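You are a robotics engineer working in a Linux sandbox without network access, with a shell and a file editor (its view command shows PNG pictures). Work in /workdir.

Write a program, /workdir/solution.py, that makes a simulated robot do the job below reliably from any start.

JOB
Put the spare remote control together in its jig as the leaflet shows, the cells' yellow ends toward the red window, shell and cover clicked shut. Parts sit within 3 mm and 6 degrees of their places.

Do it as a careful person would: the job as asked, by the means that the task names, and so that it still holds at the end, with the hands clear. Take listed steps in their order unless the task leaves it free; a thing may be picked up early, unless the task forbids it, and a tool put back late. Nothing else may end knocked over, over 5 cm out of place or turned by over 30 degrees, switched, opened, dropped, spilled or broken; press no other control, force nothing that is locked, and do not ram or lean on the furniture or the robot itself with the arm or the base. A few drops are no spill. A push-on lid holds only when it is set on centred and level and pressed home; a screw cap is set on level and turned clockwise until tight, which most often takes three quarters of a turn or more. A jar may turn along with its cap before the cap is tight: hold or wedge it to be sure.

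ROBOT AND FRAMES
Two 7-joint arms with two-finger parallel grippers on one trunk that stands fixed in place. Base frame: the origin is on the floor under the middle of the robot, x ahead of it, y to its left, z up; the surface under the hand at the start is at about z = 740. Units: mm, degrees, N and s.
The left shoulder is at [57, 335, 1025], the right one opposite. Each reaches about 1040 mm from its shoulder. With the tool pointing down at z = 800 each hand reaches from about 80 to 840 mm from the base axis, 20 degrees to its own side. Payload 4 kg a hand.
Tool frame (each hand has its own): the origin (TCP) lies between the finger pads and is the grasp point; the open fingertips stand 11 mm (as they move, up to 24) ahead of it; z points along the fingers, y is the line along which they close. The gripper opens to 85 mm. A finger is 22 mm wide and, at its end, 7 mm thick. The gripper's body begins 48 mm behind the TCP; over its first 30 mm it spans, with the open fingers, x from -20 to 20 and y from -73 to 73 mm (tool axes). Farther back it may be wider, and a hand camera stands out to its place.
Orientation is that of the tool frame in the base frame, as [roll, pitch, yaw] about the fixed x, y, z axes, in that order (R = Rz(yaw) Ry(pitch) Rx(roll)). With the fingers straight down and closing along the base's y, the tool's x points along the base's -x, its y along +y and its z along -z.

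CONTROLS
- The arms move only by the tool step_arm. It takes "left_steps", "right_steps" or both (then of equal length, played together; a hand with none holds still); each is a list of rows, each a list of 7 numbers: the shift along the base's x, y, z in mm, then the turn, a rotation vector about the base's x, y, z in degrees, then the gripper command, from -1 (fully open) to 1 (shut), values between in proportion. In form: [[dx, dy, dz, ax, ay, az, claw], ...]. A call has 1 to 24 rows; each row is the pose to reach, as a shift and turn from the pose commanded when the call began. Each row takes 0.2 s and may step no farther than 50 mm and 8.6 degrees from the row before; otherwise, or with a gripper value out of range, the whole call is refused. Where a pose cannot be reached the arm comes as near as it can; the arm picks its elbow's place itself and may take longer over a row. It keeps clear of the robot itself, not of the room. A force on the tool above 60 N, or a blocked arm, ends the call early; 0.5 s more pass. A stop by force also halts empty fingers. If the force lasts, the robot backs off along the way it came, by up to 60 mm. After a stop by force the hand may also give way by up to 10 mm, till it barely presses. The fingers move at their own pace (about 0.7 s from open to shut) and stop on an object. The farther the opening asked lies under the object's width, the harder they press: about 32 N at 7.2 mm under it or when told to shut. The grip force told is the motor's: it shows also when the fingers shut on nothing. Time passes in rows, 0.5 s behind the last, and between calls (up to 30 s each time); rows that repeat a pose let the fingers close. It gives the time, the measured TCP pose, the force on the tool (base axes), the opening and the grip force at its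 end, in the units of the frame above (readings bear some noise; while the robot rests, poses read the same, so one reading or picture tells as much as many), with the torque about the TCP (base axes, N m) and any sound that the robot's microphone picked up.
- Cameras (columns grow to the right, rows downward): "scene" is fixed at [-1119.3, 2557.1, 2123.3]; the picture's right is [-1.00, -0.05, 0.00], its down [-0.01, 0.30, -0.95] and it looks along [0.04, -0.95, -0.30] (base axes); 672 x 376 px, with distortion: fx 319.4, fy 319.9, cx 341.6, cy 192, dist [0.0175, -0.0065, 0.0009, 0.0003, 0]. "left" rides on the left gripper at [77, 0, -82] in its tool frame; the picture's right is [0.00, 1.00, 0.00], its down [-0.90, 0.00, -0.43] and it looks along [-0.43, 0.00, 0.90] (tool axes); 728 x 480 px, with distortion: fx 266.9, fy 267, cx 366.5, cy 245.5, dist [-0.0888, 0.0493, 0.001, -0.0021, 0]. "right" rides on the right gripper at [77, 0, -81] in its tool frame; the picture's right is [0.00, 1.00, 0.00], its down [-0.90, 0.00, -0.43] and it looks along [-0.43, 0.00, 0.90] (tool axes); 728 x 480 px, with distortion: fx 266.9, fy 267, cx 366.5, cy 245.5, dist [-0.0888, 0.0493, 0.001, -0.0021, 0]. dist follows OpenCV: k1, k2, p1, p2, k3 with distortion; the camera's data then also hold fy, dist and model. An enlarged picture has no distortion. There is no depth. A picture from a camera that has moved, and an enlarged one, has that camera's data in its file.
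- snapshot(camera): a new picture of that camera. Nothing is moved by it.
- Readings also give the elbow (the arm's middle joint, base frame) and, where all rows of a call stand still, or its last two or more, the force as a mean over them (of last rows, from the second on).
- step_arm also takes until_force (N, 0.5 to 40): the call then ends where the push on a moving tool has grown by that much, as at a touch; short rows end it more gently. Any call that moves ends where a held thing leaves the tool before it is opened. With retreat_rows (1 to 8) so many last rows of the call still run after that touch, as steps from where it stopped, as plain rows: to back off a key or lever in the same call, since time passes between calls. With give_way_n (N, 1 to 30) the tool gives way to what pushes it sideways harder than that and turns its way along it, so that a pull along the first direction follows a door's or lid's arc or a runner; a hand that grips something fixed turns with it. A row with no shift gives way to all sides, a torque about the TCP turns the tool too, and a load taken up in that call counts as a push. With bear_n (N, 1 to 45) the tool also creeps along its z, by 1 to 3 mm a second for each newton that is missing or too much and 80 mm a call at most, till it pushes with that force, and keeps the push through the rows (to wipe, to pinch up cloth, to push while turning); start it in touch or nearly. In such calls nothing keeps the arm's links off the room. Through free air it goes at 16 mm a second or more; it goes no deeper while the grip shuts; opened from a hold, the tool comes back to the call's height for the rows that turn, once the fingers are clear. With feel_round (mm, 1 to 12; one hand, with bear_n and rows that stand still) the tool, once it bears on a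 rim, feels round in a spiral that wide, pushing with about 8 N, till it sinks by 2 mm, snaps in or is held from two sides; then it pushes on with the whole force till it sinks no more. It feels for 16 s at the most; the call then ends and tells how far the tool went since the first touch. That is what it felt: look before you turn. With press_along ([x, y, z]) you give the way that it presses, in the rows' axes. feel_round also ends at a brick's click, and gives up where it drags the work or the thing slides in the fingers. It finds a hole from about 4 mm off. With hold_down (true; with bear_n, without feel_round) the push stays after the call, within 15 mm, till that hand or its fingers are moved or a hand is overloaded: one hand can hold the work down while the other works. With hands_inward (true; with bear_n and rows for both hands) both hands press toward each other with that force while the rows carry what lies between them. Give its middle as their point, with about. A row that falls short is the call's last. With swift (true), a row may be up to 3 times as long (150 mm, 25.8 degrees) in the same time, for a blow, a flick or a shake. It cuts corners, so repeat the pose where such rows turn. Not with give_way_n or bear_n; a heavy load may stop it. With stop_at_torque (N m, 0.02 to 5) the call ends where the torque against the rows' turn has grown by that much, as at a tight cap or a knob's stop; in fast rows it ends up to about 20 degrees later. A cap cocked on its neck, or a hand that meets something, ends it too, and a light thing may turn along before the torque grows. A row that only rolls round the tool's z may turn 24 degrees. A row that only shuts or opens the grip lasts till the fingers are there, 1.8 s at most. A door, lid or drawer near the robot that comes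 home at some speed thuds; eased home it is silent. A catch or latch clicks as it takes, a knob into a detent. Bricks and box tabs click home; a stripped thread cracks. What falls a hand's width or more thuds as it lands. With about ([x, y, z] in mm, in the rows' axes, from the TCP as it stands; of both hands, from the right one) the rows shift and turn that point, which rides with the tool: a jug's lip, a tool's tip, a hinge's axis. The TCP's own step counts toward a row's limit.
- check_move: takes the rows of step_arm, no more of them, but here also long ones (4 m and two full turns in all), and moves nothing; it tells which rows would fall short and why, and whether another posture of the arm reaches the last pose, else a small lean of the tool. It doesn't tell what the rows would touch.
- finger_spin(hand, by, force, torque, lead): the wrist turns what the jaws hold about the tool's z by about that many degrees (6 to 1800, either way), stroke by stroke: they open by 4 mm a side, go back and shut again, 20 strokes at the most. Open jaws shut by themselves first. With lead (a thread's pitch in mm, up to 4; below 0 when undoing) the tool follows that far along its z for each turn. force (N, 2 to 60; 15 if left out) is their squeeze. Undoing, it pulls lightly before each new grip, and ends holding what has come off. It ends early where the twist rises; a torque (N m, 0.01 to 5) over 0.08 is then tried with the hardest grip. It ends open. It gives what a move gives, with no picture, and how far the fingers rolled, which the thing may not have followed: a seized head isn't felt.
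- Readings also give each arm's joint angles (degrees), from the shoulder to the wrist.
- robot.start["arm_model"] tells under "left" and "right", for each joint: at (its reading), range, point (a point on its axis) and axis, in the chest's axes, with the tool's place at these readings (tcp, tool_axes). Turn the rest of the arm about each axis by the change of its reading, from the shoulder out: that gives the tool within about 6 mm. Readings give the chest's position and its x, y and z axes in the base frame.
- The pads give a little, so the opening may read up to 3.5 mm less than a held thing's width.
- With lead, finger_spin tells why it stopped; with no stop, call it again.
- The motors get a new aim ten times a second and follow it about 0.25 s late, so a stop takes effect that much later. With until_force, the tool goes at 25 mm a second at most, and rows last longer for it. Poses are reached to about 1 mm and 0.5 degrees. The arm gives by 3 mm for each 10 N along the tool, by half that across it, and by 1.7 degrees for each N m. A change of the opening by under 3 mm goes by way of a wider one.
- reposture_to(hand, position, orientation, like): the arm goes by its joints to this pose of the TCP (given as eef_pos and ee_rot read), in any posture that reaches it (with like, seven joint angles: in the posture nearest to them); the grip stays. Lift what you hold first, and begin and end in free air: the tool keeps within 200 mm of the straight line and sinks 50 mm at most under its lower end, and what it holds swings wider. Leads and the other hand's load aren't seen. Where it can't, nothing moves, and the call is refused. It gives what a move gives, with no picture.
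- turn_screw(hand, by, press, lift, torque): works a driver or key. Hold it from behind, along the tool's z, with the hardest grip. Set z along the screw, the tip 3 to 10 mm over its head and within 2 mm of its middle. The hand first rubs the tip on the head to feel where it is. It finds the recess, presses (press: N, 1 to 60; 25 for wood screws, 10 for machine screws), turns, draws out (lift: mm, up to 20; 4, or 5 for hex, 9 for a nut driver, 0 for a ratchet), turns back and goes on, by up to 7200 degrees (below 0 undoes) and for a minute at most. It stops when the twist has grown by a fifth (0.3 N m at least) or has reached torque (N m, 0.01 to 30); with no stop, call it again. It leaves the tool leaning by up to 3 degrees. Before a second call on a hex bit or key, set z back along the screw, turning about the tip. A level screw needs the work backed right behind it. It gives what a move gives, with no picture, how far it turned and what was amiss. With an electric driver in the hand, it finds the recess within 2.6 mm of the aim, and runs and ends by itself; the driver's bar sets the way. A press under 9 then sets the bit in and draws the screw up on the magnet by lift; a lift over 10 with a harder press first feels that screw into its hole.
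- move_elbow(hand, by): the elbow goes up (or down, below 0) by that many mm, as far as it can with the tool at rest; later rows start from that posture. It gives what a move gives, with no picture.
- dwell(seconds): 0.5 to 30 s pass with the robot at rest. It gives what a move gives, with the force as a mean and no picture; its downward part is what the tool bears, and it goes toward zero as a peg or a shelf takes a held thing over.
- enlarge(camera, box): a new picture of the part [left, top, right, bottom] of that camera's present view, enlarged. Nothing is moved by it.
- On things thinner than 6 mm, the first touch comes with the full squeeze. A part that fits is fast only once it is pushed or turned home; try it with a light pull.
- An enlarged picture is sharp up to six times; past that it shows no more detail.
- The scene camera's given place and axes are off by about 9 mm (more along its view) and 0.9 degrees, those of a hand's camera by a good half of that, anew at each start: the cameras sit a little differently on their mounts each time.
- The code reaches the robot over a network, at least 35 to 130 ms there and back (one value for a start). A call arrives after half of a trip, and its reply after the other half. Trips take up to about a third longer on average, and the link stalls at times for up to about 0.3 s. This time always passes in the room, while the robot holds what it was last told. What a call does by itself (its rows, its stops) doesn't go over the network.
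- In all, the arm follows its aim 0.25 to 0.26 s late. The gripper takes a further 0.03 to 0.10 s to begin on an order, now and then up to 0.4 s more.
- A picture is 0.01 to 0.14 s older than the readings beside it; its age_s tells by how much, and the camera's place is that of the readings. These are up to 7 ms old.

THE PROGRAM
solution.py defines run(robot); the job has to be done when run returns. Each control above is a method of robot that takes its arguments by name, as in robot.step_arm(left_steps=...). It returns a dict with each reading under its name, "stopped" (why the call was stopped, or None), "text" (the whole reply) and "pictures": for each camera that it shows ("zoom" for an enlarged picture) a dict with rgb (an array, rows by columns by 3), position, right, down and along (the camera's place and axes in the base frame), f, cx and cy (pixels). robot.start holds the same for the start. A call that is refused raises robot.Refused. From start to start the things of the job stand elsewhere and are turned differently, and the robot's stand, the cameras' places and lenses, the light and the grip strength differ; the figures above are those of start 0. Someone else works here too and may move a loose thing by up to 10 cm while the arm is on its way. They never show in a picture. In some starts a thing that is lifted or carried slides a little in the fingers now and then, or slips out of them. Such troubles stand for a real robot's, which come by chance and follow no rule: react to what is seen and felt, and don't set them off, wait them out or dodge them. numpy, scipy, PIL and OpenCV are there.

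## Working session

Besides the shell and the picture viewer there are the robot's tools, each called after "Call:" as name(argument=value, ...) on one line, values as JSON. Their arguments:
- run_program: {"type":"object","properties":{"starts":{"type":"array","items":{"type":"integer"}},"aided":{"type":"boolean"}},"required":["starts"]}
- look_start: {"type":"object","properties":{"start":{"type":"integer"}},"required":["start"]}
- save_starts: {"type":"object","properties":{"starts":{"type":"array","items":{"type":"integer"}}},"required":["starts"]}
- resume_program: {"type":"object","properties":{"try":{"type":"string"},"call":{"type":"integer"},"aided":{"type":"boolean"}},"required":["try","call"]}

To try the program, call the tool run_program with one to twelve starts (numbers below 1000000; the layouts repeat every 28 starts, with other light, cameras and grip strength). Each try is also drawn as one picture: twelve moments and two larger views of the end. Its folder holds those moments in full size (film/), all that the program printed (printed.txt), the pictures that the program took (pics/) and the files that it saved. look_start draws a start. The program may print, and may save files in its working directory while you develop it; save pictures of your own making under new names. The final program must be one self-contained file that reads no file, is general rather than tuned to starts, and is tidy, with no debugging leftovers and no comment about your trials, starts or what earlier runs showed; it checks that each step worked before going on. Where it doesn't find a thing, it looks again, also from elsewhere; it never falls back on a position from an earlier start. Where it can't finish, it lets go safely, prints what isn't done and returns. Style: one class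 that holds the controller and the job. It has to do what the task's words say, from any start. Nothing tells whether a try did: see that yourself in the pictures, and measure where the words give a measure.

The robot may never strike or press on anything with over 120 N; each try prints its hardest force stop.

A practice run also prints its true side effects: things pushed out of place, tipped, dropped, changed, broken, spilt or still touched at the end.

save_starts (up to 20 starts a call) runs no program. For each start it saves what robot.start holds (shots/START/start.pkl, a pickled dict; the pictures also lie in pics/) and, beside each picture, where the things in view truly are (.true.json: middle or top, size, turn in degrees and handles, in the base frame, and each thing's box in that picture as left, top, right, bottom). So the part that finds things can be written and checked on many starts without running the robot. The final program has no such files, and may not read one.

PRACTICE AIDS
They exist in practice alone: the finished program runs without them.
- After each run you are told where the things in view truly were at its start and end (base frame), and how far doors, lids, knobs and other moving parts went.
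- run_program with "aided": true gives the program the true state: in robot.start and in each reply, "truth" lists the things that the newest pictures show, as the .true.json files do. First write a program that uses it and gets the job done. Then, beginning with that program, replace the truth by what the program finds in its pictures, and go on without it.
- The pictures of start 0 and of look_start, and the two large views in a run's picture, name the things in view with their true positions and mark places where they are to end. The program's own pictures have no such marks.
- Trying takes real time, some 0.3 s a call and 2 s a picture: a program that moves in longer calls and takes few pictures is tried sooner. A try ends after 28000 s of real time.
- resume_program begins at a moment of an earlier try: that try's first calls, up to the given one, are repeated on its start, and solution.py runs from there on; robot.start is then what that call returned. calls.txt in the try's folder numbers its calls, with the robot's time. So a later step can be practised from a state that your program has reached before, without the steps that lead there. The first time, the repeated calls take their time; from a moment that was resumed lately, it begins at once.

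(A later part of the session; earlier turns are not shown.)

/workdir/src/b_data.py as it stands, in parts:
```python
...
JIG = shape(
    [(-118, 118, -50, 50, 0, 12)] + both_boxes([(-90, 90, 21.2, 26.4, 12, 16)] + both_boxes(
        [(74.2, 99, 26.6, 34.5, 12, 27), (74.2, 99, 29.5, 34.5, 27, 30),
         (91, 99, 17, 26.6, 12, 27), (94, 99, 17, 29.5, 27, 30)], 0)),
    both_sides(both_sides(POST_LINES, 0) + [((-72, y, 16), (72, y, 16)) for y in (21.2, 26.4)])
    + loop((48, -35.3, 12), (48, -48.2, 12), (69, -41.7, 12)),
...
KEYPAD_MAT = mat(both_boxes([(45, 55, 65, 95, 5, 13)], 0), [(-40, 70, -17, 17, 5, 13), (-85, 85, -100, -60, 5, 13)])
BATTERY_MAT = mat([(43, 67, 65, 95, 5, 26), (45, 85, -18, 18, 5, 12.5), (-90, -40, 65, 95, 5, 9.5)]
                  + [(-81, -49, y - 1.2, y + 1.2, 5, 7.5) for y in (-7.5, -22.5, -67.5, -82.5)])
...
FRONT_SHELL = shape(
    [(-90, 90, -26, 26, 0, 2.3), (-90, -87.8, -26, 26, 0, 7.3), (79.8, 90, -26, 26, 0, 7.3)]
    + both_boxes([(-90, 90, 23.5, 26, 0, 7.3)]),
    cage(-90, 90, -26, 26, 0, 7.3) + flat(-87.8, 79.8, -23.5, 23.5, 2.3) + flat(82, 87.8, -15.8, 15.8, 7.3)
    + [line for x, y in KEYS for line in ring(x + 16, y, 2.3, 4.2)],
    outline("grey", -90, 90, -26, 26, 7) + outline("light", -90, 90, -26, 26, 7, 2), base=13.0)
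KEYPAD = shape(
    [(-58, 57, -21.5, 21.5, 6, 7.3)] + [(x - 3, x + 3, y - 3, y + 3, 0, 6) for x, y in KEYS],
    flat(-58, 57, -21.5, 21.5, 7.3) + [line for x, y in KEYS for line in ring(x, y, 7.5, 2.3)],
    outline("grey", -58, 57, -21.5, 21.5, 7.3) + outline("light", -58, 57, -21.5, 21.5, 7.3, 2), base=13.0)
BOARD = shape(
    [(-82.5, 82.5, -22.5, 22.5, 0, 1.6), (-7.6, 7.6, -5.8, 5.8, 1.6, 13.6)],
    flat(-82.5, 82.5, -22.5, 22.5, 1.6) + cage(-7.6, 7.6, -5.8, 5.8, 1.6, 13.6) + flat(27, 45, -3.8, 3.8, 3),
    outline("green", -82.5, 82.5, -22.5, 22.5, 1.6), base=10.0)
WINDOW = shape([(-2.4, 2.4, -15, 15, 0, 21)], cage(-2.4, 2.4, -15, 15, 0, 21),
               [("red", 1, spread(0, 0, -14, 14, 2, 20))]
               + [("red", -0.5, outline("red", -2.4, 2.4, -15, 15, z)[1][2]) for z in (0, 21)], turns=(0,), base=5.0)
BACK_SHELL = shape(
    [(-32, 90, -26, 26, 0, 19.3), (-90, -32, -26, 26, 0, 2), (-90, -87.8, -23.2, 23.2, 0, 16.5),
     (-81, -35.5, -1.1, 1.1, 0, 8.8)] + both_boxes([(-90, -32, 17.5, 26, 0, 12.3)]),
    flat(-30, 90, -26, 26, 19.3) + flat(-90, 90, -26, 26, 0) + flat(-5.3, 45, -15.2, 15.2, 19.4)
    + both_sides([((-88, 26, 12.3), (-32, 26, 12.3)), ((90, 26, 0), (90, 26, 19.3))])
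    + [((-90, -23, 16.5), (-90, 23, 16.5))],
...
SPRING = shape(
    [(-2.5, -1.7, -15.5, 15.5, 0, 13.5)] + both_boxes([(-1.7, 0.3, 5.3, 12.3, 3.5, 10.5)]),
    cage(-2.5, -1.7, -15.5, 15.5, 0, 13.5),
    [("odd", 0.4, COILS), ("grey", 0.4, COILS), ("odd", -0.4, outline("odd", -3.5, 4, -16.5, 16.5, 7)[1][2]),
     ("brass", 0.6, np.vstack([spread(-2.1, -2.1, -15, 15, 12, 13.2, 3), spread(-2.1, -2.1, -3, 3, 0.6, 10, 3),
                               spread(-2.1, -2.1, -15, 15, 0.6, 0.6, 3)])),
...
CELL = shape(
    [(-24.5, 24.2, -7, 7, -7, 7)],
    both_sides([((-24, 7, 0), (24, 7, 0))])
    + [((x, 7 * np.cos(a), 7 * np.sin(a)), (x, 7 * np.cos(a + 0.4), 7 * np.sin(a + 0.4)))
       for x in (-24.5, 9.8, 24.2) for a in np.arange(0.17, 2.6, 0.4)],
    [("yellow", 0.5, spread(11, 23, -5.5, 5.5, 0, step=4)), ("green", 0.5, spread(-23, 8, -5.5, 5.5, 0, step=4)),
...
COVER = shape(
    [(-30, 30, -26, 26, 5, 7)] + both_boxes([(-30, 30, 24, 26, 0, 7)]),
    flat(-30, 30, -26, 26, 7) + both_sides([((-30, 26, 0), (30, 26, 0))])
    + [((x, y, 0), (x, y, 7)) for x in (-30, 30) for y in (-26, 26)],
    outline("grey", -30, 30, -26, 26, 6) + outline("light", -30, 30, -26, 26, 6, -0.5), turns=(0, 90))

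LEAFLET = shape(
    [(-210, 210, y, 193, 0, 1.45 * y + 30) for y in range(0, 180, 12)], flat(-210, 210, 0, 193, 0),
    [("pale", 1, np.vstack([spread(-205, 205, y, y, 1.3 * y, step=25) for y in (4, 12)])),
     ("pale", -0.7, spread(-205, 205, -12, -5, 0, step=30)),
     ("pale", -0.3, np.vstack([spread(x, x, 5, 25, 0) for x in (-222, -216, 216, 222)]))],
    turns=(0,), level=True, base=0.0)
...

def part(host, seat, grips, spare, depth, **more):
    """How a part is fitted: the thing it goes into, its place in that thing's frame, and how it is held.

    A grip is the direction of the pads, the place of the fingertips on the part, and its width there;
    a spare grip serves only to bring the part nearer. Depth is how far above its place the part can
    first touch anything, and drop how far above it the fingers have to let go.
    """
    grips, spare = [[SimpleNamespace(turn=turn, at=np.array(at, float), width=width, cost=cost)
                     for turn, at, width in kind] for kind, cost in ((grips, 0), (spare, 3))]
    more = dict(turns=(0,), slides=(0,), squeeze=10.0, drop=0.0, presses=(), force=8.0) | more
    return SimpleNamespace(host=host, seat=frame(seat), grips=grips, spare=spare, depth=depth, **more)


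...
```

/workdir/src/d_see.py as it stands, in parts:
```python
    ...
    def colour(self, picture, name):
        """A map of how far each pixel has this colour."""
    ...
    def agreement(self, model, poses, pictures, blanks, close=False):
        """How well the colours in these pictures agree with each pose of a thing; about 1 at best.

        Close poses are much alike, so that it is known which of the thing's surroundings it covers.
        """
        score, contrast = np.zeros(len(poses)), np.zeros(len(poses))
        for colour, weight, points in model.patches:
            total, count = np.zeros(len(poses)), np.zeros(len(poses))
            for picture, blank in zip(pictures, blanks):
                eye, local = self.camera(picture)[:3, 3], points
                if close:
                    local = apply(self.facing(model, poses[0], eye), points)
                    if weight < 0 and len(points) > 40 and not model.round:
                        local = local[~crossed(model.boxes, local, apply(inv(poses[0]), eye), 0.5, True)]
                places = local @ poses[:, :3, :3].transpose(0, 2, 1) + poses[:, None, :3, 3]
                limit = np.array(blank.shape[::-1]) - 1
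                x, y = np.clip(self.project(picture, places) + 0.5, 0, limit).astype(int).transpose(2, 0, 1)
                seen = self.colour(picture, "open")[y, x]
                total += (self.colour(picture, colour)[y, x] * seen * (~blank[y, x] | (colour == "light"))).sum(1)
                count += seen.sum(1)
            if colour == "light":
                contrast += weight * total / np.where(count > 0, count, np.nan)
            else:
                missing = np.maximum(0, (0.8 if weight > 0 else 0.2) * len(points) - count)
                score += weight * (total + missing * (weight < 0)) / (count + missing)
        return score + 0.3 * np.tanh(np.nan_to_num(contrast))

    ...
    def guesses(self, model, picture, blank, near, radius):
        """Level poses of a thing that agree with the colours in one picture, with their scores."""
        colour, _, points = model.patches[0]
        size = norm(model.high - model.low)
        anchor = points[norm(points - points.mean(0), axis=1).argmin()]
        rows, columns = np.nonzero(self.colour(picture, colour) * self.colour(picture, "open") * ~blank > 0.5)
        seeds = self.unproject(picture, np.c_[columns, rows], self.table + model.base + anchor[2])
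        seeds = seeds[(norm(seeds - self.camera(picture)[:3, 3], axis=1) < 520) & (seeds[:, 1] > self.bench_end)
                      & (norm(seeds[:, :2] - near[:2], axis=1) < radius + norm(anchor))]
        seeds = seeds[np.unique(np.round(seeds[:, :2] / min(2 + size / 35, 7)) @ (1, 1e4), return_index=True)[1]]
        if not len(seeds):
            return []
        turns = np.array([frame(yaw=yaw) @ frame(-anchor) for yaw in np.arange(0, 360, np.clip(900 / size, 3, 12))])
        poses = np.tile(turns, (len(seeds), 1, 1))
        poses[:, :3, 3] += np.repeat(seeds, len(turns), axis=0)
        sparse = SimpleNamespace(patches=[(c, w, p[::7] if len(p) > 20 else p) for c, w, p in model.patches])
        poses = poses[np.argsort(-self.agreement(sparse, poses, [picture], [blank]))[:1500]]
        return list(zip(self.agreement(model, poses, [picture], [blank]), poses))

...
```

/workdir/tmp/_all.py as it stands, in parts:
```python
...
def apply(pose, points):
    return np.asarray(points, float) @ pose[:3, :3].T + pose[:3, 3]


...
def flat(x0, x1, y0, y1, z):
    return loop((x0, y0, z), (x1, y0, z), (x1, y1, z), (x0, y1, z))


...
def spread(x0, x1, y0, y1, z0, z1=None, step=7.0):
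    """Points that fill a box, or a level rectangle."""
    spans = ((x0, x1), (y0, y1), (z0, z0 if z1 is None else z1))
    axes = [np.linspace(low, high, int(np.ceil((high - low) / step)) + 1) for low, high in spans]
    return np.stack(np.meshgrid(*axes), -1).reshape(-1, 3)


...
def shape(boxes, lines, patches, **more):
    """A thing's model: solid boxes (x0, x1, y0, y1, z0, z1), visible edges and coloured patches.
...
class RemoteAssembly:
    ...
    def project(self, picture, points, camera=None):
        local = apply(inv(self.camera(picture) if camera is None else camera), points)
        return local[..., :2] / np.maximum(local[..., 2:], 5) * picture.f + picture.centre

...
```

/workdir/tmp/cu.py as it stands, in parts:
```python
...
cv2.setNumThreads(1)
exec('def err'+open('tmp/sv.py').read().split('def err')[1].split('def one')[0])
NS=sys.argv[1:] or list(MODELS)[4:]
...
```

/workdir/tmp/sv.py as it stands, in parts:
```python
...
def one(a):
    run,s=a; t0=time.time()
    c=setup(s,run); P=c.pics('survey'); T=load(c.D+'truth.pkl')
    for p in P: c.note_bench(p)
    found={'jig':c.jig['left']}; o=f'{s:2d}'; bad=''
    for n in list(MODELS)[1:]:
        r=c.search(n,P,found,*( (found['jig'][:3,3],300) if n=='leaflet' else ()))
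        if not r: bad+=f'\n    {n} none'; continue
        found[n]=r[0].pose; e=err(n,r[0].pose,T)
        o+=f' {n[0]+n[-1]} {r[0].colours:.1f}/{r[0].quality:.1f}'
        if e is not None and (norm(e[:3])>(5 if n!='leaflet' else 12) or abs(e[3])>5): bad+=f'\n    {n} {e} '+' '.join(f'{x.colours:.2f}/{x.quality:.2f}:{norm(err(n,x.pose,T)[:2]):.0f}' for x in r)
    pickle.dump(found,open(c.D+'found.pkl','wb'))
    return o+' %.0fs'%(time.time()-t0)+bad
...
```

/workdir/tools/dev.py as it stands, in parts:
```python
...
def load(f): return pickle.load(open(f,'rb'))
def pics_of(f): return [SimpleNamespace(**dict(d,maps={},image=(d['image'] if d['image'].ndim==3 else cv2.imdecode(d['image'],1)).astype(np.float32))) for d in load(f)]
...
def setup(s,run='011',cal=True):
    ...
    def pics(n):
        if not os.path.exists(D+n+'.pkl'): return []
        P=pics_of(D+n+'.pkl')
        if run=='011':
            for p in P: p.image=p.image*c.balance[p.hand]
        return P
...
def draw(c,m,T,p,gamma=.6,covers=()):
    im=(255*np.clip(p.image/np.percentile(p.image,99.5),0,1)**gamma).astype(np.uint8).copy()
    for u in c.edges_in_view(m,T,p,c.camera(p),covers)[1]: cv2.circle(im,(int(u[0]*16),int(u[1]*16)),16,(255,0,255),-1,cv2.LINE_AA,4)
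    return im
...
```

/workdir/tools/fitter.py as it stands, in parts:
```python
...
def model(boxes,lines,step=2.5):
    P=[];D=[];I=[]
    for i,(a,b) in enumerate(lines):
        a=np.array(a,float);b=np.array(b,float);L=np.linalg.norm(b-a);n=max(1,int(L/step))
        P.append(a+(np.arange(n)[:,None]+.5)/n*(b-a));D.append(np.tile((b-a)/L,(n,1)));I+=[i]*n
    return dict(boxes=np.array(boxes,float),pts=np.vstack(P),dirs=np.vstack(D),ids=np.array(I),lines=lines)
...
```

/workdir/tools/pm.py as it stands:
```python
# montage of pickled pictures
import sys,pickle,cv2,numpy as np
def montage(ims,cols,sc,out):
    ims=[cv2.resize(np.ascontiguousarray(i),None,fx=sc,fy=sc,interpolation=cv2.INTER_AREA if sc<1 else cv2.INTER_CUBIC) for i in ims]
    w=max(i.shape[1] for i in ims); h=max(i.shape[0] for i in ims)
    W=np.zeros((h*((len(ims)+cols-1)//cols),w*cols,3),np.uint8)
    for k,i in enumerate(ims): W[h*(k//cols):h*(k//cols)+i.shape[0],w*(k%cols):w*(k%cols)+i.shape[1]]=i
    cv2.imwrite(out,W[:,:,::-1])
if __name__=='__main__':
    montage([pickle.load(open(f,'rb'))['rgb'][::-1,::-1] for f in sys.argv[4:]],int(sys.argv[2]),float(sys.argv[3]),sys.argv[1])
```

```bash
cd /workdir/runs && for n in "front shell" keypad board window "back shell" spring cell cover; do for s in 1 9 13 24; do awk -v n="$n" '/ seen /{on=index($0,n)} on' 019_start$s/notes.txt | grep -E "down|set|press|trim|aside" | sed "s/^[0-9]* /$s /; s/$n //"; done; echo "^^ $n"; done; grep -ih -E "click|thud|sound|snap" 019_start*/log.txt | cut -c1-20,130-300
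```

```text
1 down [0.0 0] [-0.2 0.4 16.1] True [-0.3 -0.4 0.7 -0.0 0.2 -0.1] [-1.1 0.1 0.2]
1 set [0.1 0.1 0.2 -0.0 -0.0 -0.1] 0.94 truth [-0.0 -0.2 0.0 -0.0 0.0]
9 down [0.0 0] [0.5 -0.5 16.0] True [-0.3 -0.4 0.9 0.2 -0.0 0.0] [0.4 0.9 0.9]
9 set [0.6 -0.1 0.1 -0.2 -0.0 0.0] 0.94 truth [-0.1 0.9 0.0 -0.1 0.0]
13 down [0.0 0] [-0.1 -0.1 15.6] True [0.5 0.4 1.2 0.1 0.3 0.0] [0.4 0.3 0.8]
13 set [0.7 -0.0 0.6 0.2 0.3 -0.1] 0.93 truth [-0.0 1.0 0.0 0.3 0.0]
24 down [0.0 0] [0.4 -0.3 16.3] True [-0.5 0.1 1.0 -0.0 0.4 0.1] [0.6 -0.2 0.5]
24 set [-0.3 0.4 0.6 0.1 -0.0 -0.0] 0.89 truth [-0.8 -0.1 0.0 -0.1 0.0]
^^ front shell
1 down [0.0 0] [0.9 0.5 13.2] False [-0.3 0.7 9.4 0.2 0.0 0.1] [-0.3 0.4 -1.0]
1 trim [-1.0 -0.0 9.9 0.3 1.0 0.1] [0.1 -0.2 -0.8]
1 set [0.2 0.4 0.7 0.5 0.0 0.0] 0.99 truth [0.0 0.3 -0.7 -0.2 0.0]
1 press 8.0 -0.3 [0.1 0.0 0.4]
1 set [0.4 0.9 0.5 0.3 -0.0 0.2] 0.99 truth [-1.0 0.3 -0.7 -0.2 0.0]
9 down [0.0 0] [0.5 0.6 12.6] False [0.8 -0.2 8.4 -0.1 0.2 -0.2] [0.5 -0.5 0.8]
9 trim [-0.0 -0.1 8.9 1.4 0.6 -0.2] [0.1 0.5 -0.5]
9 set [-0.0 0.0 0.4 0.5 -0.2 -0.1] 0.99 truth [-0.3 -0.2 -0.7 -0.1 0.0]
9 press 8.0 -0.2 [0.1 0.8 1.1]
9 set [0.1 -0.0 0.6 0.4 0.1 -0.2] 1.00 truth [-0.3 -0.2 -0.7 -0.1 0.0]
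13 down [0.0 0] [0.2 0.1 12.6] False [0.0 -0.6 8.7 -0.2 -0.2 -0.1] [0.7 -1.5 0.2]
13 trim [0.1 -0.3 9.8 -0.1 0.2 -0.1] [0.2 0.7 -0.8]
13 set [0.3 0.5 0.1 -0.2 0.0 0.3] 0.80 truth [0.0 -0.1 -0.7 0.2 0.0]
13 press 8.0 -0.2 [0.1 -0.6 0.1]
13 set [-0.1 0.2 1.5 0.5 0.4 0.2] 0.77 truth [0.0 -0.1 -0.7 0.2 0.0]
24 down [0.0 0] [-0.1 -0.3 13.0] False [0.3 0.1 9.2 -0.1 0.1 -0.1] [0.3 -0.8 0.0]
24 trim [-0.3 -0.8 9.1 -0.7 0.9 -0.1] [-0.2 -0.2 0.0]
24 set [-0.0 0.2 1.0 0.4 0.1 0.2] 0.98 truth [-0.5 -0.2 -0.7 -0.1 0.0]
24 press 8.0 -0.2 [-0.1 0.0 1.8]
24 set [0.1 0.3 1.4 0.7 0.0 0.2] 0.87 truth [-0.5 -0.2 -0.7 -0.1 0.0]
^^ keypad
1 down [0.0 0] [-0.4 0.0 6.2] True [-0.2 0.3 1.4 0.1 0.6 -0.1] [-0.2 0.2 0.0]
1 set [0.0 0.4 1.3 0.9 -0.4 0.5] 0.84 truth [0.1 -0.2 -0.0 -0.2 0.0]
1 press 8.0 0.1 [0.2 0.2 0.3]
1 set [0.2 0.9 1.4 1.1 0.7 0.0] 0.87 truth [-0.9 -0.2 -0.0 -0.2 0.0]
9 down [0.0 0] [-1.0 0.2 4.9] True [-0.3 -0.4 1.3 -0.1 0.3 -0.0] [-0.7 0.3 0.3]
9 set [-0.2 -0.2 0.8 0.5 -0.3 0.1] 0.94 truth [0.8 0.3 -0.0 -0.1 0.0]
9 press 8.0 0.1 [-0.5 -0.1 0.6]
9 set [-0.1 0.1 1.1 0.3 -0.1 0.1] 0.94 truth [0.8 0.3 -0.0 -0.1 0.0]
13 down [0.0 0] [-0.1 -0.7 5.9] True [-0.1 -0.5 1.5 -0.1 0.1 0.1] [-0.2 0.2 -0.1]
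13 set [-1.4 -1.4 1.5 -3.0 0.5 0.1] 0.75 truth [1.0 -0.6 -0.0 0.2 0.0]
13 press 8.0 -0.2 [0.5 -0.4 0.8]
13 set [-0.4 -1.0 1.8 -3.5 0.7 -0.1] 0.68 truth [1.0 -0.6 -0.0 0.2 0.0]
24 down [0.0 0] [-0.5 -0.5 6.0] True [-0.6 0.0 3.1 0.2 0.1 0.0] [0.3 0.4 -0.5]
24 down [1.0 0] [1.6 0.4 5.3] True [1.5 0.3 2.8 0.2 0.1 0.0] [-1.0 -0.1 1.2]
24 down [-1.0 0] [-0.7 -0.2 6.6] True [-0.8 -0.7 2.9 -0.2 -0.0 -0.1] [0.3 -0.6 -0.4]
24 down [0.0 1] [-0.7 0.4 5.7] True [-0.5 0.3 3.0 -0.2 -0.0 0.0] [-0.3 0.1 -0.1]
24 down [0.0 -1] [0.4 -0.2 6.4] True [0.3 -0.3 3.1 0.3 -0.0 0.0] [0.3 -0.2 0.4]
24 down [2.0 0] [1.0 -0.1 6.2] True [1.6 0.4 2.9 -0.2 -0.0 0.0] [-1.4 -0.4 0.2]
24 down [-2.0 0] [-2.3 -0.7 6.1] True [-2.5 -0.3 4.5 0.2 0.4 0.1] [0.0 0.3 -0.3]
24 set [-2.3 0.5 4.4 -2.4 -0.1 0.6] 0.64 truth [-0.4 -1.7 -2.0 -0.1 1.0]
24 press 8.0 1.9 [-0.4 0.0 0.4]
24 set [-2.2 0.2 2.8 0.6 0.8 0.0] 0.81 truth [-0.4 -1.7 -2.0 -0.1 1.0]
^^ board
1 down [0.0 0] [-0.1 -0.0 7.3] False [-0.7 0.9 0.0 0.7 -0.1 0.2] [-0.5 -1.0 2.8]
1 set [-0.4 1.5 -0.3 0.2 -0.6 -0.2] 0.75 truth [-1.2 -0.2 0.2 179.8 0.0]
1 press 8.0 -0.8 [-0.2 0.0 1.6]
1 set [-0.3 0.9 -0.6 -0.3 -0.3 0.4] 0.68 truth [-1.2 -0.2 0.2 179.8 0.0]
13 down [0.0 0] [-0.5 -0.6 7.2] True [-0.1 -1.2 2.0 -1.4 -0.1 0.1] [-0.3 0.0 0.8]
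13 set [0.3 -0.7 -0.1 0.7 -0.8 1.4] 0.51 truth [-0.7 -0.6 0.2 179.2 0.0]
13 press 8.0 -0.8 [-0.3 0.1 0.6]
13 set [0.1 0.3 1.4 -0.3 -0.5 0.3] 0.60 truth [-0.7 -0.6 0.2 179.2 0.0]
24 down [0.0 0] [-0.3 -0.1 6.7] True [-0.5 0.3 0.4 0.0 0.2 -0.0] [0.2 0.0 1.1]
24 set [-0.3 0.8 -0.3 -0.1 -0.8 0.5] 0.74 truth [-0.6 0.3 0.2 179.9 0.0]
24 press 8.0 -0.9 [-0.6 -0.5 0.7]
24 set [0.1 0.1 -0.4 -0.0 -0.3 0.1] 0.78 truth [-0.6 0.3 0.2 179.9 0.0]
^^ window
1 down [0.0 0] [0.7 -0.9 18.6] True [-0.5 -0.2 2.9 0.2 0.2 -0.0] [0.4 -0.7 0.0]
1 down [1.0 0] [0.7 -0.0 17.9] True [0.6 -0.0 1.2 -0.1 -0.3 0.2] [0.7 2.8 0.0]
1 set [0.5 -0.3 0.4 1.2 0.2 0.3] 0.86 truth [0.1 0.8 0.3 -0.2 0.0]
1 press 3 -0.3 [-0.2 0.0 1.2]
1 press 35.0 -0.8 [-6.3 -5.4 27.0]
1 press 3 -0.3 [0.1 0.5 0.9]
1 press 35.0 -0.4 [-1.4 -0.4 4.1]
1 set [-0.1 0.8 0.7 1.5 0.5 0.2] 0.84 truth [0.1 -0.2 0.3 -0.2 0.0]
13 down [0.0 0] [-0.4 -0.1 17.6] True [-0.2 0.5 1.1 0.1 -0.2 0.1] [0.4 0.6 0.5]
13 set [-0.3 0.5 1.3 2.2 0.4 0.2] 0.82 truth [-0.0 0.4 0.3 0.2 0.0]
13 press 3 -0.4 [0.3 0.0 0.4]
13 press 35.0 -0.9 [-9.5 -5.5 31.1]
13 press 3 -0.1 [0.1 -0.8 0.5]
13 press 35.0 -0.2 [-2.2 -0.8 4.3]
13 set [0.0 0.7 0.5 1.3 0.7 -0.0] 0.75 truth [-0.0 -0.6 0.3 0.2 0.0]
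24 down [0.0 0] [-0.4 -0.7 18.9] True [0.3 0.7 3.7 0.1 0.1 -0.0] [0.7 0.3 0.5]
24 down [1.0 0] [1.3 -0.6 17.8] True [0.7 -0.4 1.5 0.1 0.0 -0.0] [-0.4 0.4 1.0]
24 set [0.1 -0.1 1.8 1.6 0.6 0.0] 0.87 truth [0.6 0.3 -1.7 -0.1 0.0]
24 press 3 0.9 [-0.3 -0.8 0.7]
24 press 35.0 -0.2 [-8.3 -6.1 29.8]
24 press 3 0.2 [0.6 0.5 1.7]
24 press 35.0 -0.9 [-9.0 -7.2 31.2]
24 set [0.3 -0.8 1.7 1.3 0.7 0.3] 0.74 truth [0.6 0.3 -1.7 -0.1 0.0]
^^ back shell
1 down [1.5 0] [1.7 -0.2 17.6] False [1.8 -0.9 8.4 -0.2 0.0 -0.2] [-0.1 0.2 -0.2]
1 aside [-0.1 -0.2 9.1 -0.2 -0.1 -0.2] [0.8 -2.1 -1.3]
1 set [0.4 -0.2 -0.6 0.2 -0.3 1.5] 0.79 truth [-0.1 2.2 0.4 -2.0 0.0]
13 down [1.5 0] [0.9 -0.3 17.5] False [1.4 -1.0 8.4 -0.9 0.5 0.2] [-0.1 -0.9 -0.2]
13 aside [-1.0 -0.8 8.8 0.1 0.0 0.1] [-0.5 0.7 0.4]
13 set [0.0 0.1 0.1 0.0 -0.6 -0.3] 0.51 truth [-0.5 1.6 0.4 -1.8 0.0]
24 down [1.5 0] [1.7 0.1 17.5] False [1.7 0.2 9.2 0.1 1.0 -0.2] [0.2 0.1 0.5]
24 aside [0.2 -0.3 9.5 0.0 -0.1 -0.2] [1.0 -2.1 -1.0]
24 set [-0.0 -0.3 -0.1 0.3 -0.5 -0.1] 0.53 truth [0.5 1.2 -8.6 0.2 14.0]
^^ spring
1 down first [0.0 0] [-0.0 0.5 19.8] False [0.5 0.7 6.1 0.4 -0.3 -0.0] [0.2 0.0 0.0]
1 trim [0.1 -0.0 5.9 0.6 -0.4 -0.0] [-0.4 -0.1 0.1]
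1 set first [0.3 0.0 -0.0 0.0 -0.1 -0.2] 0.96 truth [153.7 128.3 24.7 166.0 3.0]
1 press first 8.0 -0.5 [-0.3 0.9 1.3]
1 set first [0.1 -0.3 0.5 -0.0 0.1 -0.2] 0.91 truth [153.7 128.3 24.7 166.0 3.0]
1 down second [0.0 0] [-0.2 0.1 18.5] True [-0.3 1.1 13.9 -0.1 -0.0 0.1] [0.9 -1.0 0.7]
1 down second [1.0 0] [0.8 -0.2 19.8] False [1.2 -0.4 8.1 1.4 -0.5 0.1] [0.0 -0.4 0.3]
1 trim [1.1 -0.7 8.8 1.4 0.5 0.1] [0.6 0.1 0.5]
1 set second [0.5 -0.4 0.2 0.0 -1.2 0.2] 0.96 truth [0.1 1.3 -0.3 -0.0 15.0]
1 press second 8.0 -0.6 [0.2 0.4 0.7]
1 set second [0.3 -0.4 0.6 0.0 -0.2 -0.3] 0.92 truth [0.1 1.3 -0.3 -0.0 11.0]
13 down first [0.0 0] [0.1 -0.1 19.4] False [-0.2 0.3 5.5 -0.1 0.7 0.0] [0.0 -0.9 -0.6]
13 trim [-0.1 0.1 6.1 -0.1 0.2 0.0] [0.6 -0.7 -0.8]
13 set first [0.9 0.2 0.1 -0.0 -0.0 0.1] 0.73 truth [-125.7 -10.2 25.7 -103.8 0.0]
13 press first 8.0 -0.5 [-0.1 -1.9 1.2]
13 set first [0.6 -0.6 -0.9 -0.0 0.1 0.1] 0.78 truth [-125.7 -10.2 25.7 -103.8 0.0]
13 down second [0.0 0] [0.2 0.2 19.1] False [0.4 0.2 9.4 0.1 0.1 -0.1] [0.6 0.1 0.1]
13 trim [0.1 0.1 9.4 -0.4 1.1 -0.1] [0.2 -0.2 -0.6]
13 set second [-0.3 0.2 0.4 0.0 -0.9 0.6] 0.85 truth [-0.3 0.7 0.7 0.2 11.0]
13 press second 8.0 -0.6 [0.6 0.2 1.4]
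13 set second [-0.5 -0.4 -0.1 -0.0 -0.1 0.1] 0.83 truth [-0.3 0.7 -0.3 0.2 11.0]
24 down first [0.0 0] [0.1 -0.2 19.3] False [-0.2 0.4 6.7 0.1 0.0 0.0] [0.2 -0.5 0.1]
24 trim [0.3 -0.2 7.2 -0.2 0.0 0.1] [0.3 0.6 -0.9]
24 set first [0.7 0.3 2.4 0.0 0.0 -0.7] 0.85 truth [-97.7 155.4 25.7 127.2 2.0]
24 press first 8.0 0.9 [0.0 1.1 2.1]
24 set first [0.8 -0.0 0.9 -0.0 -0.4 -0.5] 0.74 truth [-97.7 155.4 25.7 127.2 2.0]
24 down second [0.0 0] [-0.0 -0.1 19.1] False [0.8 -0.4 9.4 0.3 0.0 0.1] [-0.3 -0.2 -0.6]
24 trim [0.6 -0.2 9.3 0.9 0.9 0.1] [-0.6 -0.9 -0.4]
24 set second [1.2 1.0 1.8 0.0 -0.6 0.2] 0.72 truth [-1.3 1.4 -1.3 0.2 34.0]
24 press second 8.0 1.0 [-0.5 -0.7 1.7]
24 set second [0.8 0.9 2.4 -0.0 -0.0 -0.3] 0.91 truth [-1.3 1.4 -2.3 0.2 34.0]
^^ cell
1 down [0.0 0] [0.2 0.6 8.7] True [0.6 -0.3 0.3 0.1 -0.4 0.1] [-0.1 0.3 1.4]
1 set [-0.0 -1.0 -1.0 -2.2 0.0 -0.8] 0.83 truth [0.9 -0.1 0.5 -179.0 0.0]
1 press 3 -0.4 [0.8 -0.5 0.5]
1 press 35.0 -1.0 [-9.0 7.3 31.2]
1 set [0.5 -0.6 -1.0 -2.5 0.2 -0.9] 0.82 truth [0.9 0.9 0.5 -179.0 0.0]
13 down [0.0 0] [0.0 -0.1 8.5] True [-0.1 0.2 7.5 -0.4 -0.2 0.2] [0.7 0.9 -0.6]
13 down [1.0 0] [1.0 0.3 9.0] True [1.0 -0.5 8.1 0.4 0.3 -0.2] [-0.5 -0.5 1.3]
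13 down [-1.0 0] [-1.2 -0.1 9.0] False [-1.4 0.3 -0.0 0.1 -0.8 -0.2] [1.0 -0.1 4.0]
13 set [-0.5 -0.6 -0.9 -2.2 -0.1 -0.3] 0.88 truth [0.5 -0.7 0.5 1.2 0.0]
13 press 3 -0.4 [0.5 0.4 1.7]
13 press 35.0 -0.8 [-8.4 -7.7 27.6]
13 set [-0.8 -0.9 -0.7 0.7 0.8 -0.6] 0.91 truth [0.5 -0.7 0.5 1.2 0.0]
24 down [0.0 0] [-0.6 -0.7 9.1] True [-0.0 -0.1 5.0 0.0 -0.2 0.0] [-0.1 -0.3 0.2]
24 down [1.0 0] [1.1 -0.2 8.6] True [1.2 0.4 5.0 0.1 0.2 0.0] [-0.7 -0.3 0.8]
24 down [-1.0 0] [-1.1 -0.4 8.7] True [-1.6 0.2 4.4 0.1 0.4 0.0] [-0.5 -0.7 2.4]
24 down [0.0 1] [0.4 0.7 8.2] True [0.4 0.7 4.9 -0.1 -0.1 0.0] [-0.2 -0.5 1.1]
24 down [0.0 -1] [-0.4 -0.9 8.4] True [0.1 -0.6 5.0 -0.2 -0.1 0.0] [-1.0 -0.1 1.4]
24 down [2.0 0] [1.9 -0.5 8.4] True [1.9 0.5 7.3 -0.1 -0.1 0.0] [0.2 0.0 0.8]
24 down [-2.0 0] [-1.2 -0.6 9.2] True [-1.1 0.2 4.4 0.0 0.4 -0.1] [-0.4 0.6 2.7]
24 set [-1.8 -0.3 2.3 -3.8 2.6 -0.9] 0.52 truth [0.5 -1.1 -3.5 1.2 4.0]
24 press 3 4.1 [0.3 -0.9 1.1]
24 press 35.0 1.3 [-0.1 -1.2 2.2]
24 set [0.7 0.7 2.0 2.2 0.9 -0.8] 0.78 truth [-0.5 -0.1 -1.5 0.2 0.0]
^^ cover
163 t325 step r 14 Ptopped in row 14 (right hand): the force on the tool changed by as mu heard: snap
257 t530 step l 17 P0} stopped in row 17 (left hand): the force on the tool changed by as muc heard: snap
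306 t626 step l 17 Pstopped in row 17 (left hand): the force on the tool changed by as muc heard: snap
333 t673 step r 8 P topped in row 8 (right hand): the force on the tool changed by as muc heard: snap
168 t341 step r 14 Pstopped in row 14 (right hand): the force on the tool changed by as mu heard: snap
256 t521 step r 17 P.0} stopped in row 17 (right hand): the force on the tool changed by as mu heard: snap
297 t614 step l 17 Ptopped in row 17 (left hand): the force on the tool changed by as muc heard: snap
330 t674 step r 8 P rd: snap
195 t366 step r 11 P 35.0}  heard: snap
199 t375 step r 11 P: 35.0}  heard: snap
273 t516 step l 17 Pstopped in row 17 (left hand): the force on the tool changed by as muc heard: snap
318 t609 step l 17 P.0} stopped in row 17 (left hand): the force on the tool changed by as muc heard: snap
378 t714 step l 13 P.0} stopped in row 13 (left hand): the force on the tool changed by as muc heard: snap
```

```bash
cd /workdir/runs && grep -E "held|grip" 019_start9/notes.txt; tail -7 019_start9/log.txt | cut -c1-200; grep -E "board" 019_start24/notes.txt | head -6; grep -B1 -A1 snap 019_start1/log.txt | cut -c1-110; ls 019_start9/film
```

```text
14 grip front shell [0.9 0.4 0.2 0.1 -0.1 0.1] 52.0
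16 held front shell [-0.3 0.4 0.4 1.0 0.0 -0.0] 0.90 52.0
18 held front shell [-0.5 0.0 0.4 0.2 -0.1 0.0] 0.81 52.0
41 grip keypad [0.1 -0.3 -0.0 -0.2 0.1 0.0] 43.0
43 held keypad [-0.2 -0.2 0.4 -0.1 -0.0 -0.0] 1.00 43.0
45 held keypad [-0.0 -0.0 0.0 -0.0 -0.0 -0.1] 0.99 43.0
80 grip board [0.0 -0.0 0.2 -0.1 0.1 0.1] 11.9
82 held board [-0.0 0.0 0.3 0.0 -0.2 -0.2] 0.90 11.9
84 held board [0.5 -0.1 0.3 0.1 0.8 -0.0] 0.87 11.9
115 grip window [0.4 0.1 -0.3 0.1 -0.1 0.0] 5.4
117 held window [0.1 -0.3 1.2 0.5 -0.6 -0.0] 0.76 4.6
120 held window [0.2 -0.1 0.1 -0.4 0.1 0.2] 0.60 0.2
117 enlarge
## held window [0.1 -0.3 1.2 0.5 -0.6 -0.0] 0.76 4.6
118 t225 repo r 0 P 556.4 -329.0 815.0 R -178.9 0.2 157.1 g 4.6 F -0 -1 -1 J -1 41 -3 94 4 46 153 E 335 -343 1342  
119 t227 step r 6 P 580.6 -85.2 809.9 R 179.8 -0.4 179.9 g 0.2 F -0 0 0 J 21 50 -8 75 6 56 150 E 361 -220 1295  
120 enlarge
## held window [0.2 -0.1 0.1 -0.4 0.1 0.2] 0.60 0.2
121 t228 step r 3 P 580.4 -85.4 809.9 R 179.6 -0.4 179.8 g 0.2 F 1 -0 0 J 21 50 -8 76 6 55 150 E 362 -219 1297  stopped in row 1 (right hand): the held thing left the tool; the comma
72 seen board 0.9 0.90 [-0.0 -0.3 0.7 0.4 0.0]
72 plan board left 0.0 11.6 27.6 True
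75 hover board [0.1 0.2 -0.1 0.0 -0.1 -0.0] 0.91
78 grip board [0.3 -0.2 -0.2 -0.1 -0.1 -0.2] 12.3
80 held board [-0.1 0.2 -0.1 0.0 -0.0 -0.0] 0.87 12.3
83 held board [-0.3 -0.5 2.2 -0.2 1.4 0.5] 0.79 12.3
162 t322 step r 3 P 580.0 18.2 807.7 R -179.4 5.0 90.1 g 51.9 F -0 0 -0 J 35 58 -1 56 5 69 52 E 354 -128 1246 
163 t325 step r 14 P 580.0 18.3 791.0 R -179.5 5.0 90.2 g 51.9 F 1 3 0 J 35 59 -1 57 5 67 52 E 360 -124 1236 {
## down back shell [1.0 0] [0.7 -0.0 17.9] True [0.6 -0.0 1.2 -0.1 -0.3 0.2] [0.7 2.8 0.0]
--
256 t525 step l 1 P 589.9 107.2 829.8 R 179.9 0.1 89.9 g 0.0 F 0 0 1 J 24 47 2 75 -2 57 -111 E 344 213 1309  
257 t530 step l 17 P 590.0 107.4 803.5 R -180.0 0.0 89.9 g 0.0 F -0 1 1 J 24 50 2 76 -2 54 -111 E 358 206 1300
## press first cell 8.0 -0.5 [-0.3 0.9 1.3]
--
305 t622 step l 2 P 572.3 106.6 829.1 R 179.9 0.1 -89.9 g 0.0 F 0 1 0 J 26 46 4 79 -3 55 69 E 333 203 1319  
306 t626 step l 17 P 572.6 108.3 803.4 R 179.9 0.1 -90.0 g 0.0 F 0 0 1 J 25 48 4 80 -3 52 69 E 340 203 1307 {'
## press second cell 8.0 -0.6 [0.2 0.4 0.7]
--
332 t670 step r 3 P 580.7 109.1 807.6 R 179.3 -1.3 89.3 g 52.0 F 0 1 0 J 40 63 -1 45 0 70 49 E 352 -95 1216  
333 t673 step r 8 P 579.9 108.8 799.2 R 179.4 -1.1 89.3 g 52.0 F -0 0 1 J 40 64 -1 45 0 70 49 E 356 -95 1211 {
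## down cover [0.0 0] [0.2 0.6 8.7] True [0.6 -0.3 0.3 0.1 -0.4 0.1] [-0.1 0.3 1.4]
00_0s.png
01_26s.png
02_48s.png
03_61s.png
04_76s.png
05_95s.png
06_110s.png
07_130s.png
08_149s.png
09_167s.png
10_207s.png
11_228s.png
```

```bash
cd /workdir && cat > tmp/a.py <<'E'
exec(open('tools/dev.py').read())
ims=[]
for f in sorted(glob.glob('runs/019_start1/*held_window.pkl')+glob.glob('runs/019_start1/*close_window.pkl')+glob.glob('runs/019_start1/*held_spring.pkl')+glob.glob('runs/019_start1/*set_spring.pkl')+glob.glob('runs/019_start1/*set_cover.pkl')[-1:]):
    ims+=[p.image for p in pics_of(f)]
montage([(255*np.clip(i/np.percentile(i,99),0,1)**.6).astype(np.uint8) for i in ims],4,0.52,'tmp/a.png')
E
python3 tmp/a.py
```

```text
(no output)
```

View /workdir/tmp/a.png

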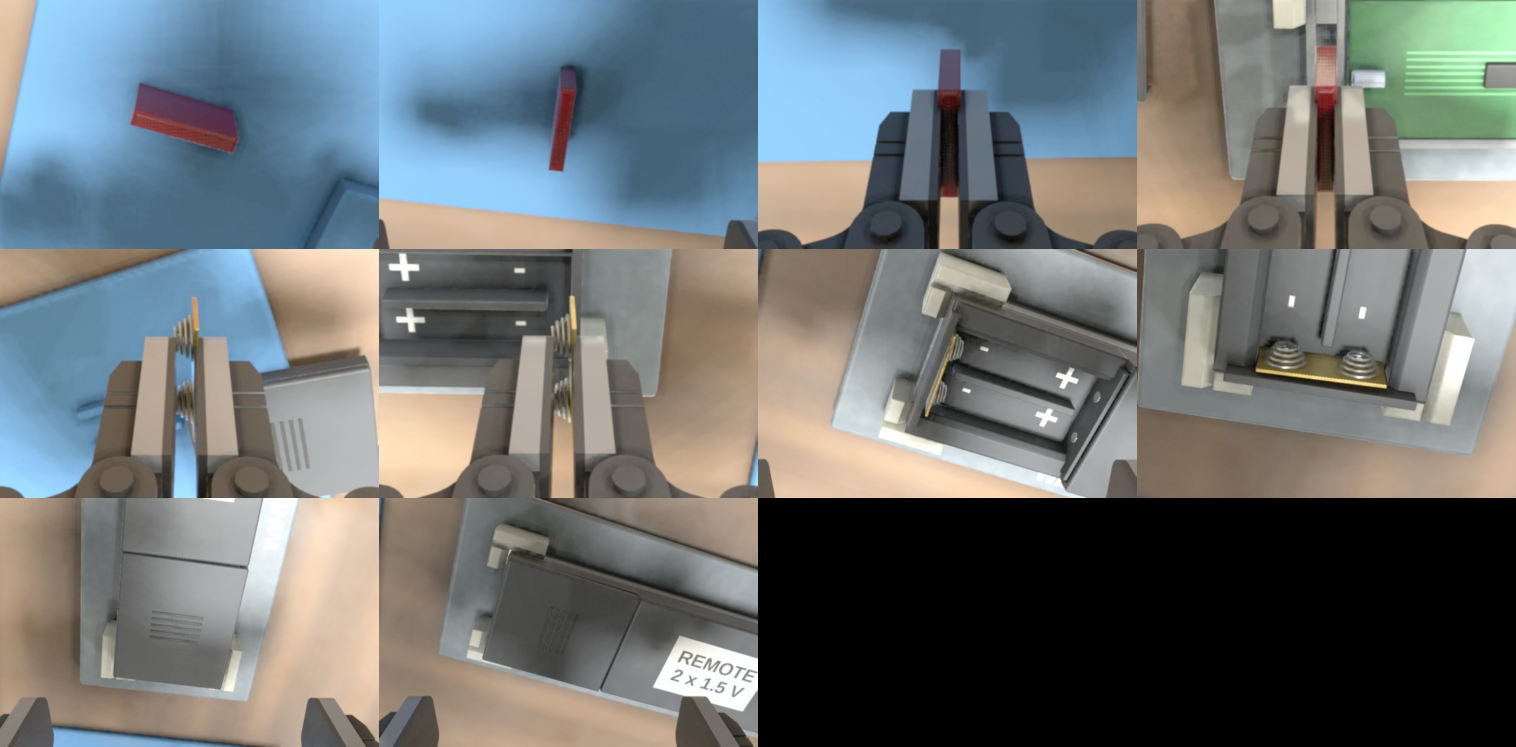

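```bash
cd /workdir && cat > tmp/a.py <<'E'
exec(open('tools/dev.py').read())
ims=[]
for s in (10,16):
    c=setup(s,'012'); P=c.pics('survey'); F=load(c.D+'found.pkl')
    for p in P[:4]:
        im=draw(c,KEYPAD_MAT,F['keypad mat'],p); 
        for u in c.project(p,apply(F['leaflet'],LEAFLET.points)): cv2.circle(im,(int(u[0]),int(u[1])),1,(255,255,0),-1)
        ims.append(im)
montage(ims,4,0.52,'tmp/a.png')
E
python3 tmp/a.py
```

```text
(no output)
```

View /workdir/tmp/a.png

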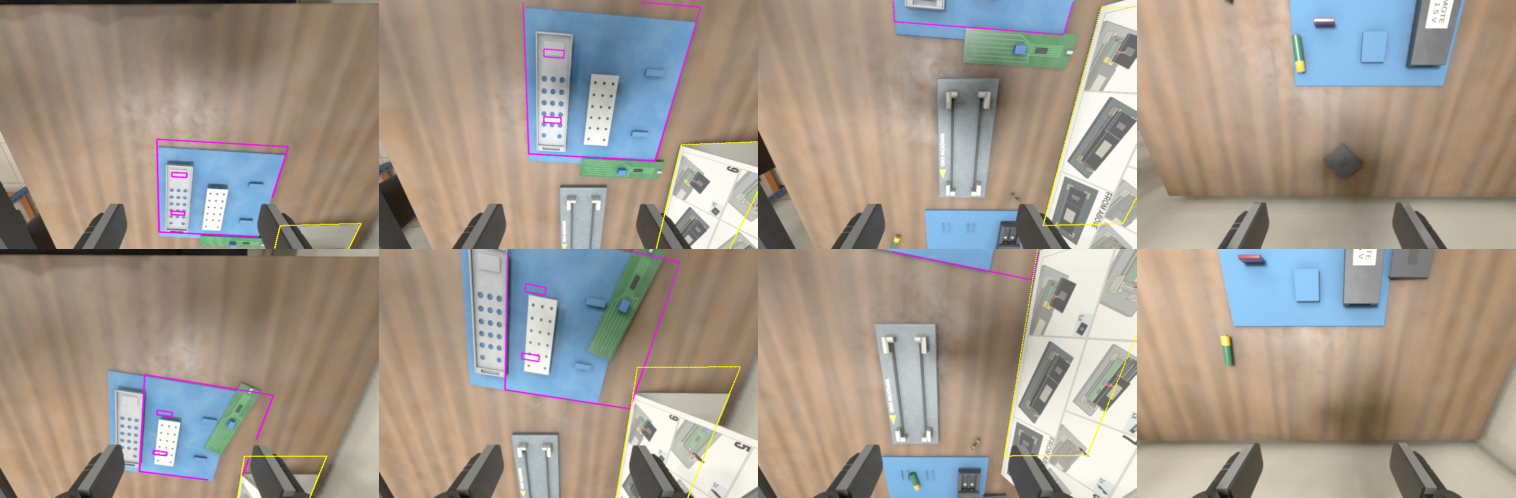

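```bash
cd /workdir && python3 - <<'E'
s=open('src/b_data.py').read()
a=s.index('LEAFLET = shape('); b=s.index('def part(')
s=s[:a]+'''LEAFLET_FOOT = np.vstack([spread(-205, 205, y, y, 1.3 * y, step=25) for y in (4, 12)])
LEAFLET_ENDS = np.vstack([spread(x, x, 0, 14, 0) for x in (-228, -216, 216, 228)])
LEAFLET = shape(
    [(-210, 210, y, 193, 0, 1.45 * y + 30) for y in range(0, 180, 12)], flat(-210, 210, 0, 193, 0),
    [("pale", 1, LEAFLET_FOOT), ("pale", -0.7, spread(-205, 205, -12, -5, 0, step=30)), ("pale", -0.3, LEAFLET_ENDS),
     ("light", 1, LEAFLET_FOOT), ("light", -1, LEAFLET_ENDS)],
    turns=(0,), level=True, base=0.0)

# In the order in which they are sought: what is found is blanked out for those that follow.
MODELS = {
    "jig": JIG, "leaflet": LEAFLET, "front shell": FRONT_SHELL, "back shell": BACK_SHELL, "keypad": KEYPAD,
    "board": BOARD, "cover": COVER, "first cell": CELL, "second cell": CELL, "window": WINDOW, "spring": SPRING,
    "keypad mat": KEYPAD_MAT, "battery mat": BATTERY_MAT,
}


'''+s[b:]
open('src/b_data.py','w').write(s)
s=open('src/d_see.py').read()
s=s.replace('''seen = self.colour(picture, "open")[y, x]
''','''seen = self.colour(picture, "open")[y, x] * ~(blank[y, x] & model.level)
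''').replace("sparse = SimpleNamespace(patches=","sparse = SimpleNamespace(level=model.level, patches=")
open('src/d_see.py','w').write(s)
s=open('tmp/sv.py').read()
s=s.replace("*( (found['jig'][:3,3],300) if n=='leaflet' else ()))","*( (found['jig'][:3,3],300) if n=='leaflet' else (found['front shell'][:3,3],100) if n=='keypad mat' else ()))")
s=s.replace("        o+=f' {n[0]+n[-1]} {r[0].colours:.1f}/{r[0].quality:.1f}'\n","        if n=='spring': o+=f' {r[0].colours:.2f}/{r[0].quality:.2f}'\n")
open('tmp/sv.py','w').write(s)
E
export OMP_NUM_THREADS=1; time python3 tmp/sv.py
```

```text
 0 0.66/0.92 29s
    board [-1.89  3.54  3.39  0.89 -0.32] 0.99/0.94:4 0.99/0.93:4 0.99/0.91:4
    keypad mat [   0.03    1.77    0.5  -179.94    0.01] 0.80/0.90:2
 3 0.44/0.72 28s
    spring [225.52 863.88   0.53 109.99   7.53] 0.44/0.72:893 0.45/0.50:495 0.40/0.20:889
    keypad mat [ -0.13   2.02   0.5  179.38   0.01] 0.82/0.95:2 0.05/0.04:235
 5 0.44/0.79 29s
    spring [111.68 767.49  -4.33 128.16   2.63] 0.44/0.79:776 0.45/0.64:2 0.67/0.27:810
 9 0.63/0.40 28s
    board [   0.96    1.69    0.49 -179.5     0.72] 0.78/0.66:2 0.78/0.65:2 0.77/0.66:2
    spring [-235.83  768.98    0.04 -104.4     7.13] 0.63/0.40:804 0.16/0.74:341 0.21/0.61:371
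20 0.75/0.97 26s
    spring [ 421.72  881.7     2.92 -135.55    1.09] 0.75/0.97:977 0.75/0.96:980 0.42/0.58:1035
    keypad mat [  0.04   0.71   0.5  179.53   0.  ] 0.82/0.79:1
21 0.58/0.78 28s
    keypad mat [ -0.06   1.     0.5  179.99   0.01] 0.82/0.92:1 0.30/0.27:116
22 0.62/0.80 27s
    keypad mat [ -0.16   1.54   0.5  179.66   0.  ] 0.84/0.83:2 0.10/0.31:209 0.14/0.04:235
26 0.62/0.73 26s
    board [ 1.74  3.51  5.81 -0.43  2.95] 0.98/0.88:4 0.74/0.63:41 0.68/0.56:33
27 0.74/0.84 23s
    spring [-43.05 954.79   8.43 -32.53   3.84] 0.74/0.84:956 0.75/0.67:1106 0.70/0.70:1085
    keypad mat [   0.27    1.92    0.5  -179.89    0.  ] 0.79/0.92:2
 1 0.39/0.93 25s
    spring [ 179.92  812.67   -6.55 -161.11    6.65] 0.39/0.93:832 0.36/0.48:7 0.33/0.36:238
    keypad mat [   0.17    0.53    0.49 -179.83    0.01] 0.77/0.80:1
 4 0.69/0.94 27s
    second cell [-1.98 -1.67 -5.58 -0.72  1.03] 0.67/0.83:3 0.47/0.39:33 0.32/0.36:23
    keypad mat [  -0.19    2.63    0.5  -179.96    0.01] 0.79/0.91:3 0.24/0.29:118 0.12/0.08:224
10 0.68/0.74 26s
    spring [-504.07  439.97    3.09  -69.09   19.2 ] 0.68/0.74:669 0.55/0.75:0 0.58/0.27:593
    keypad mat [   1.11   15.95    0.5  -179.63    0.01] 0.56/0.58:16 0.25/0.11:192
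12 0.72/0.83 24s
    keypad mat [ -0.42   0.95   0.5  179.71   0.01] 0.77/0.97:1 0.22/0.10:210
16 0.69/0.84 27s
    leaflet [ 2.38 77.02  0.    0.2   0.  ] 0.81/0.54:77 0.63/0.53:110 0.68/0.42:545
    spring [ 2.8  -2.49 -6.59 -0.23  3.27] 0.69/0.84:4 0.50/0.72:99 0.37/0.44:121
    keypad mat [  0.92   2.73   0.5  179.71   0.  ] 0.69/0.54:3
19 0.67/0.70 23s
    spring [-1.85 -2.76 -4.52  1.87  4.44] 0.67/0.70:3 0.47/0.47:427 0.51/0.27:1081
    keypad mat [ -0.68  -0.79   0.49 179.72   0.  ] 0.75/0.82:1
23 0.75/0.81 23s
    window [-0.94  3.28  5.54 -0.19  3.99] 0.55/0.78:3 0.21/0.29:14 -0.13/0.20:16
real	3m32.513s
user	6m43.985s
sys	0m4.302s
```

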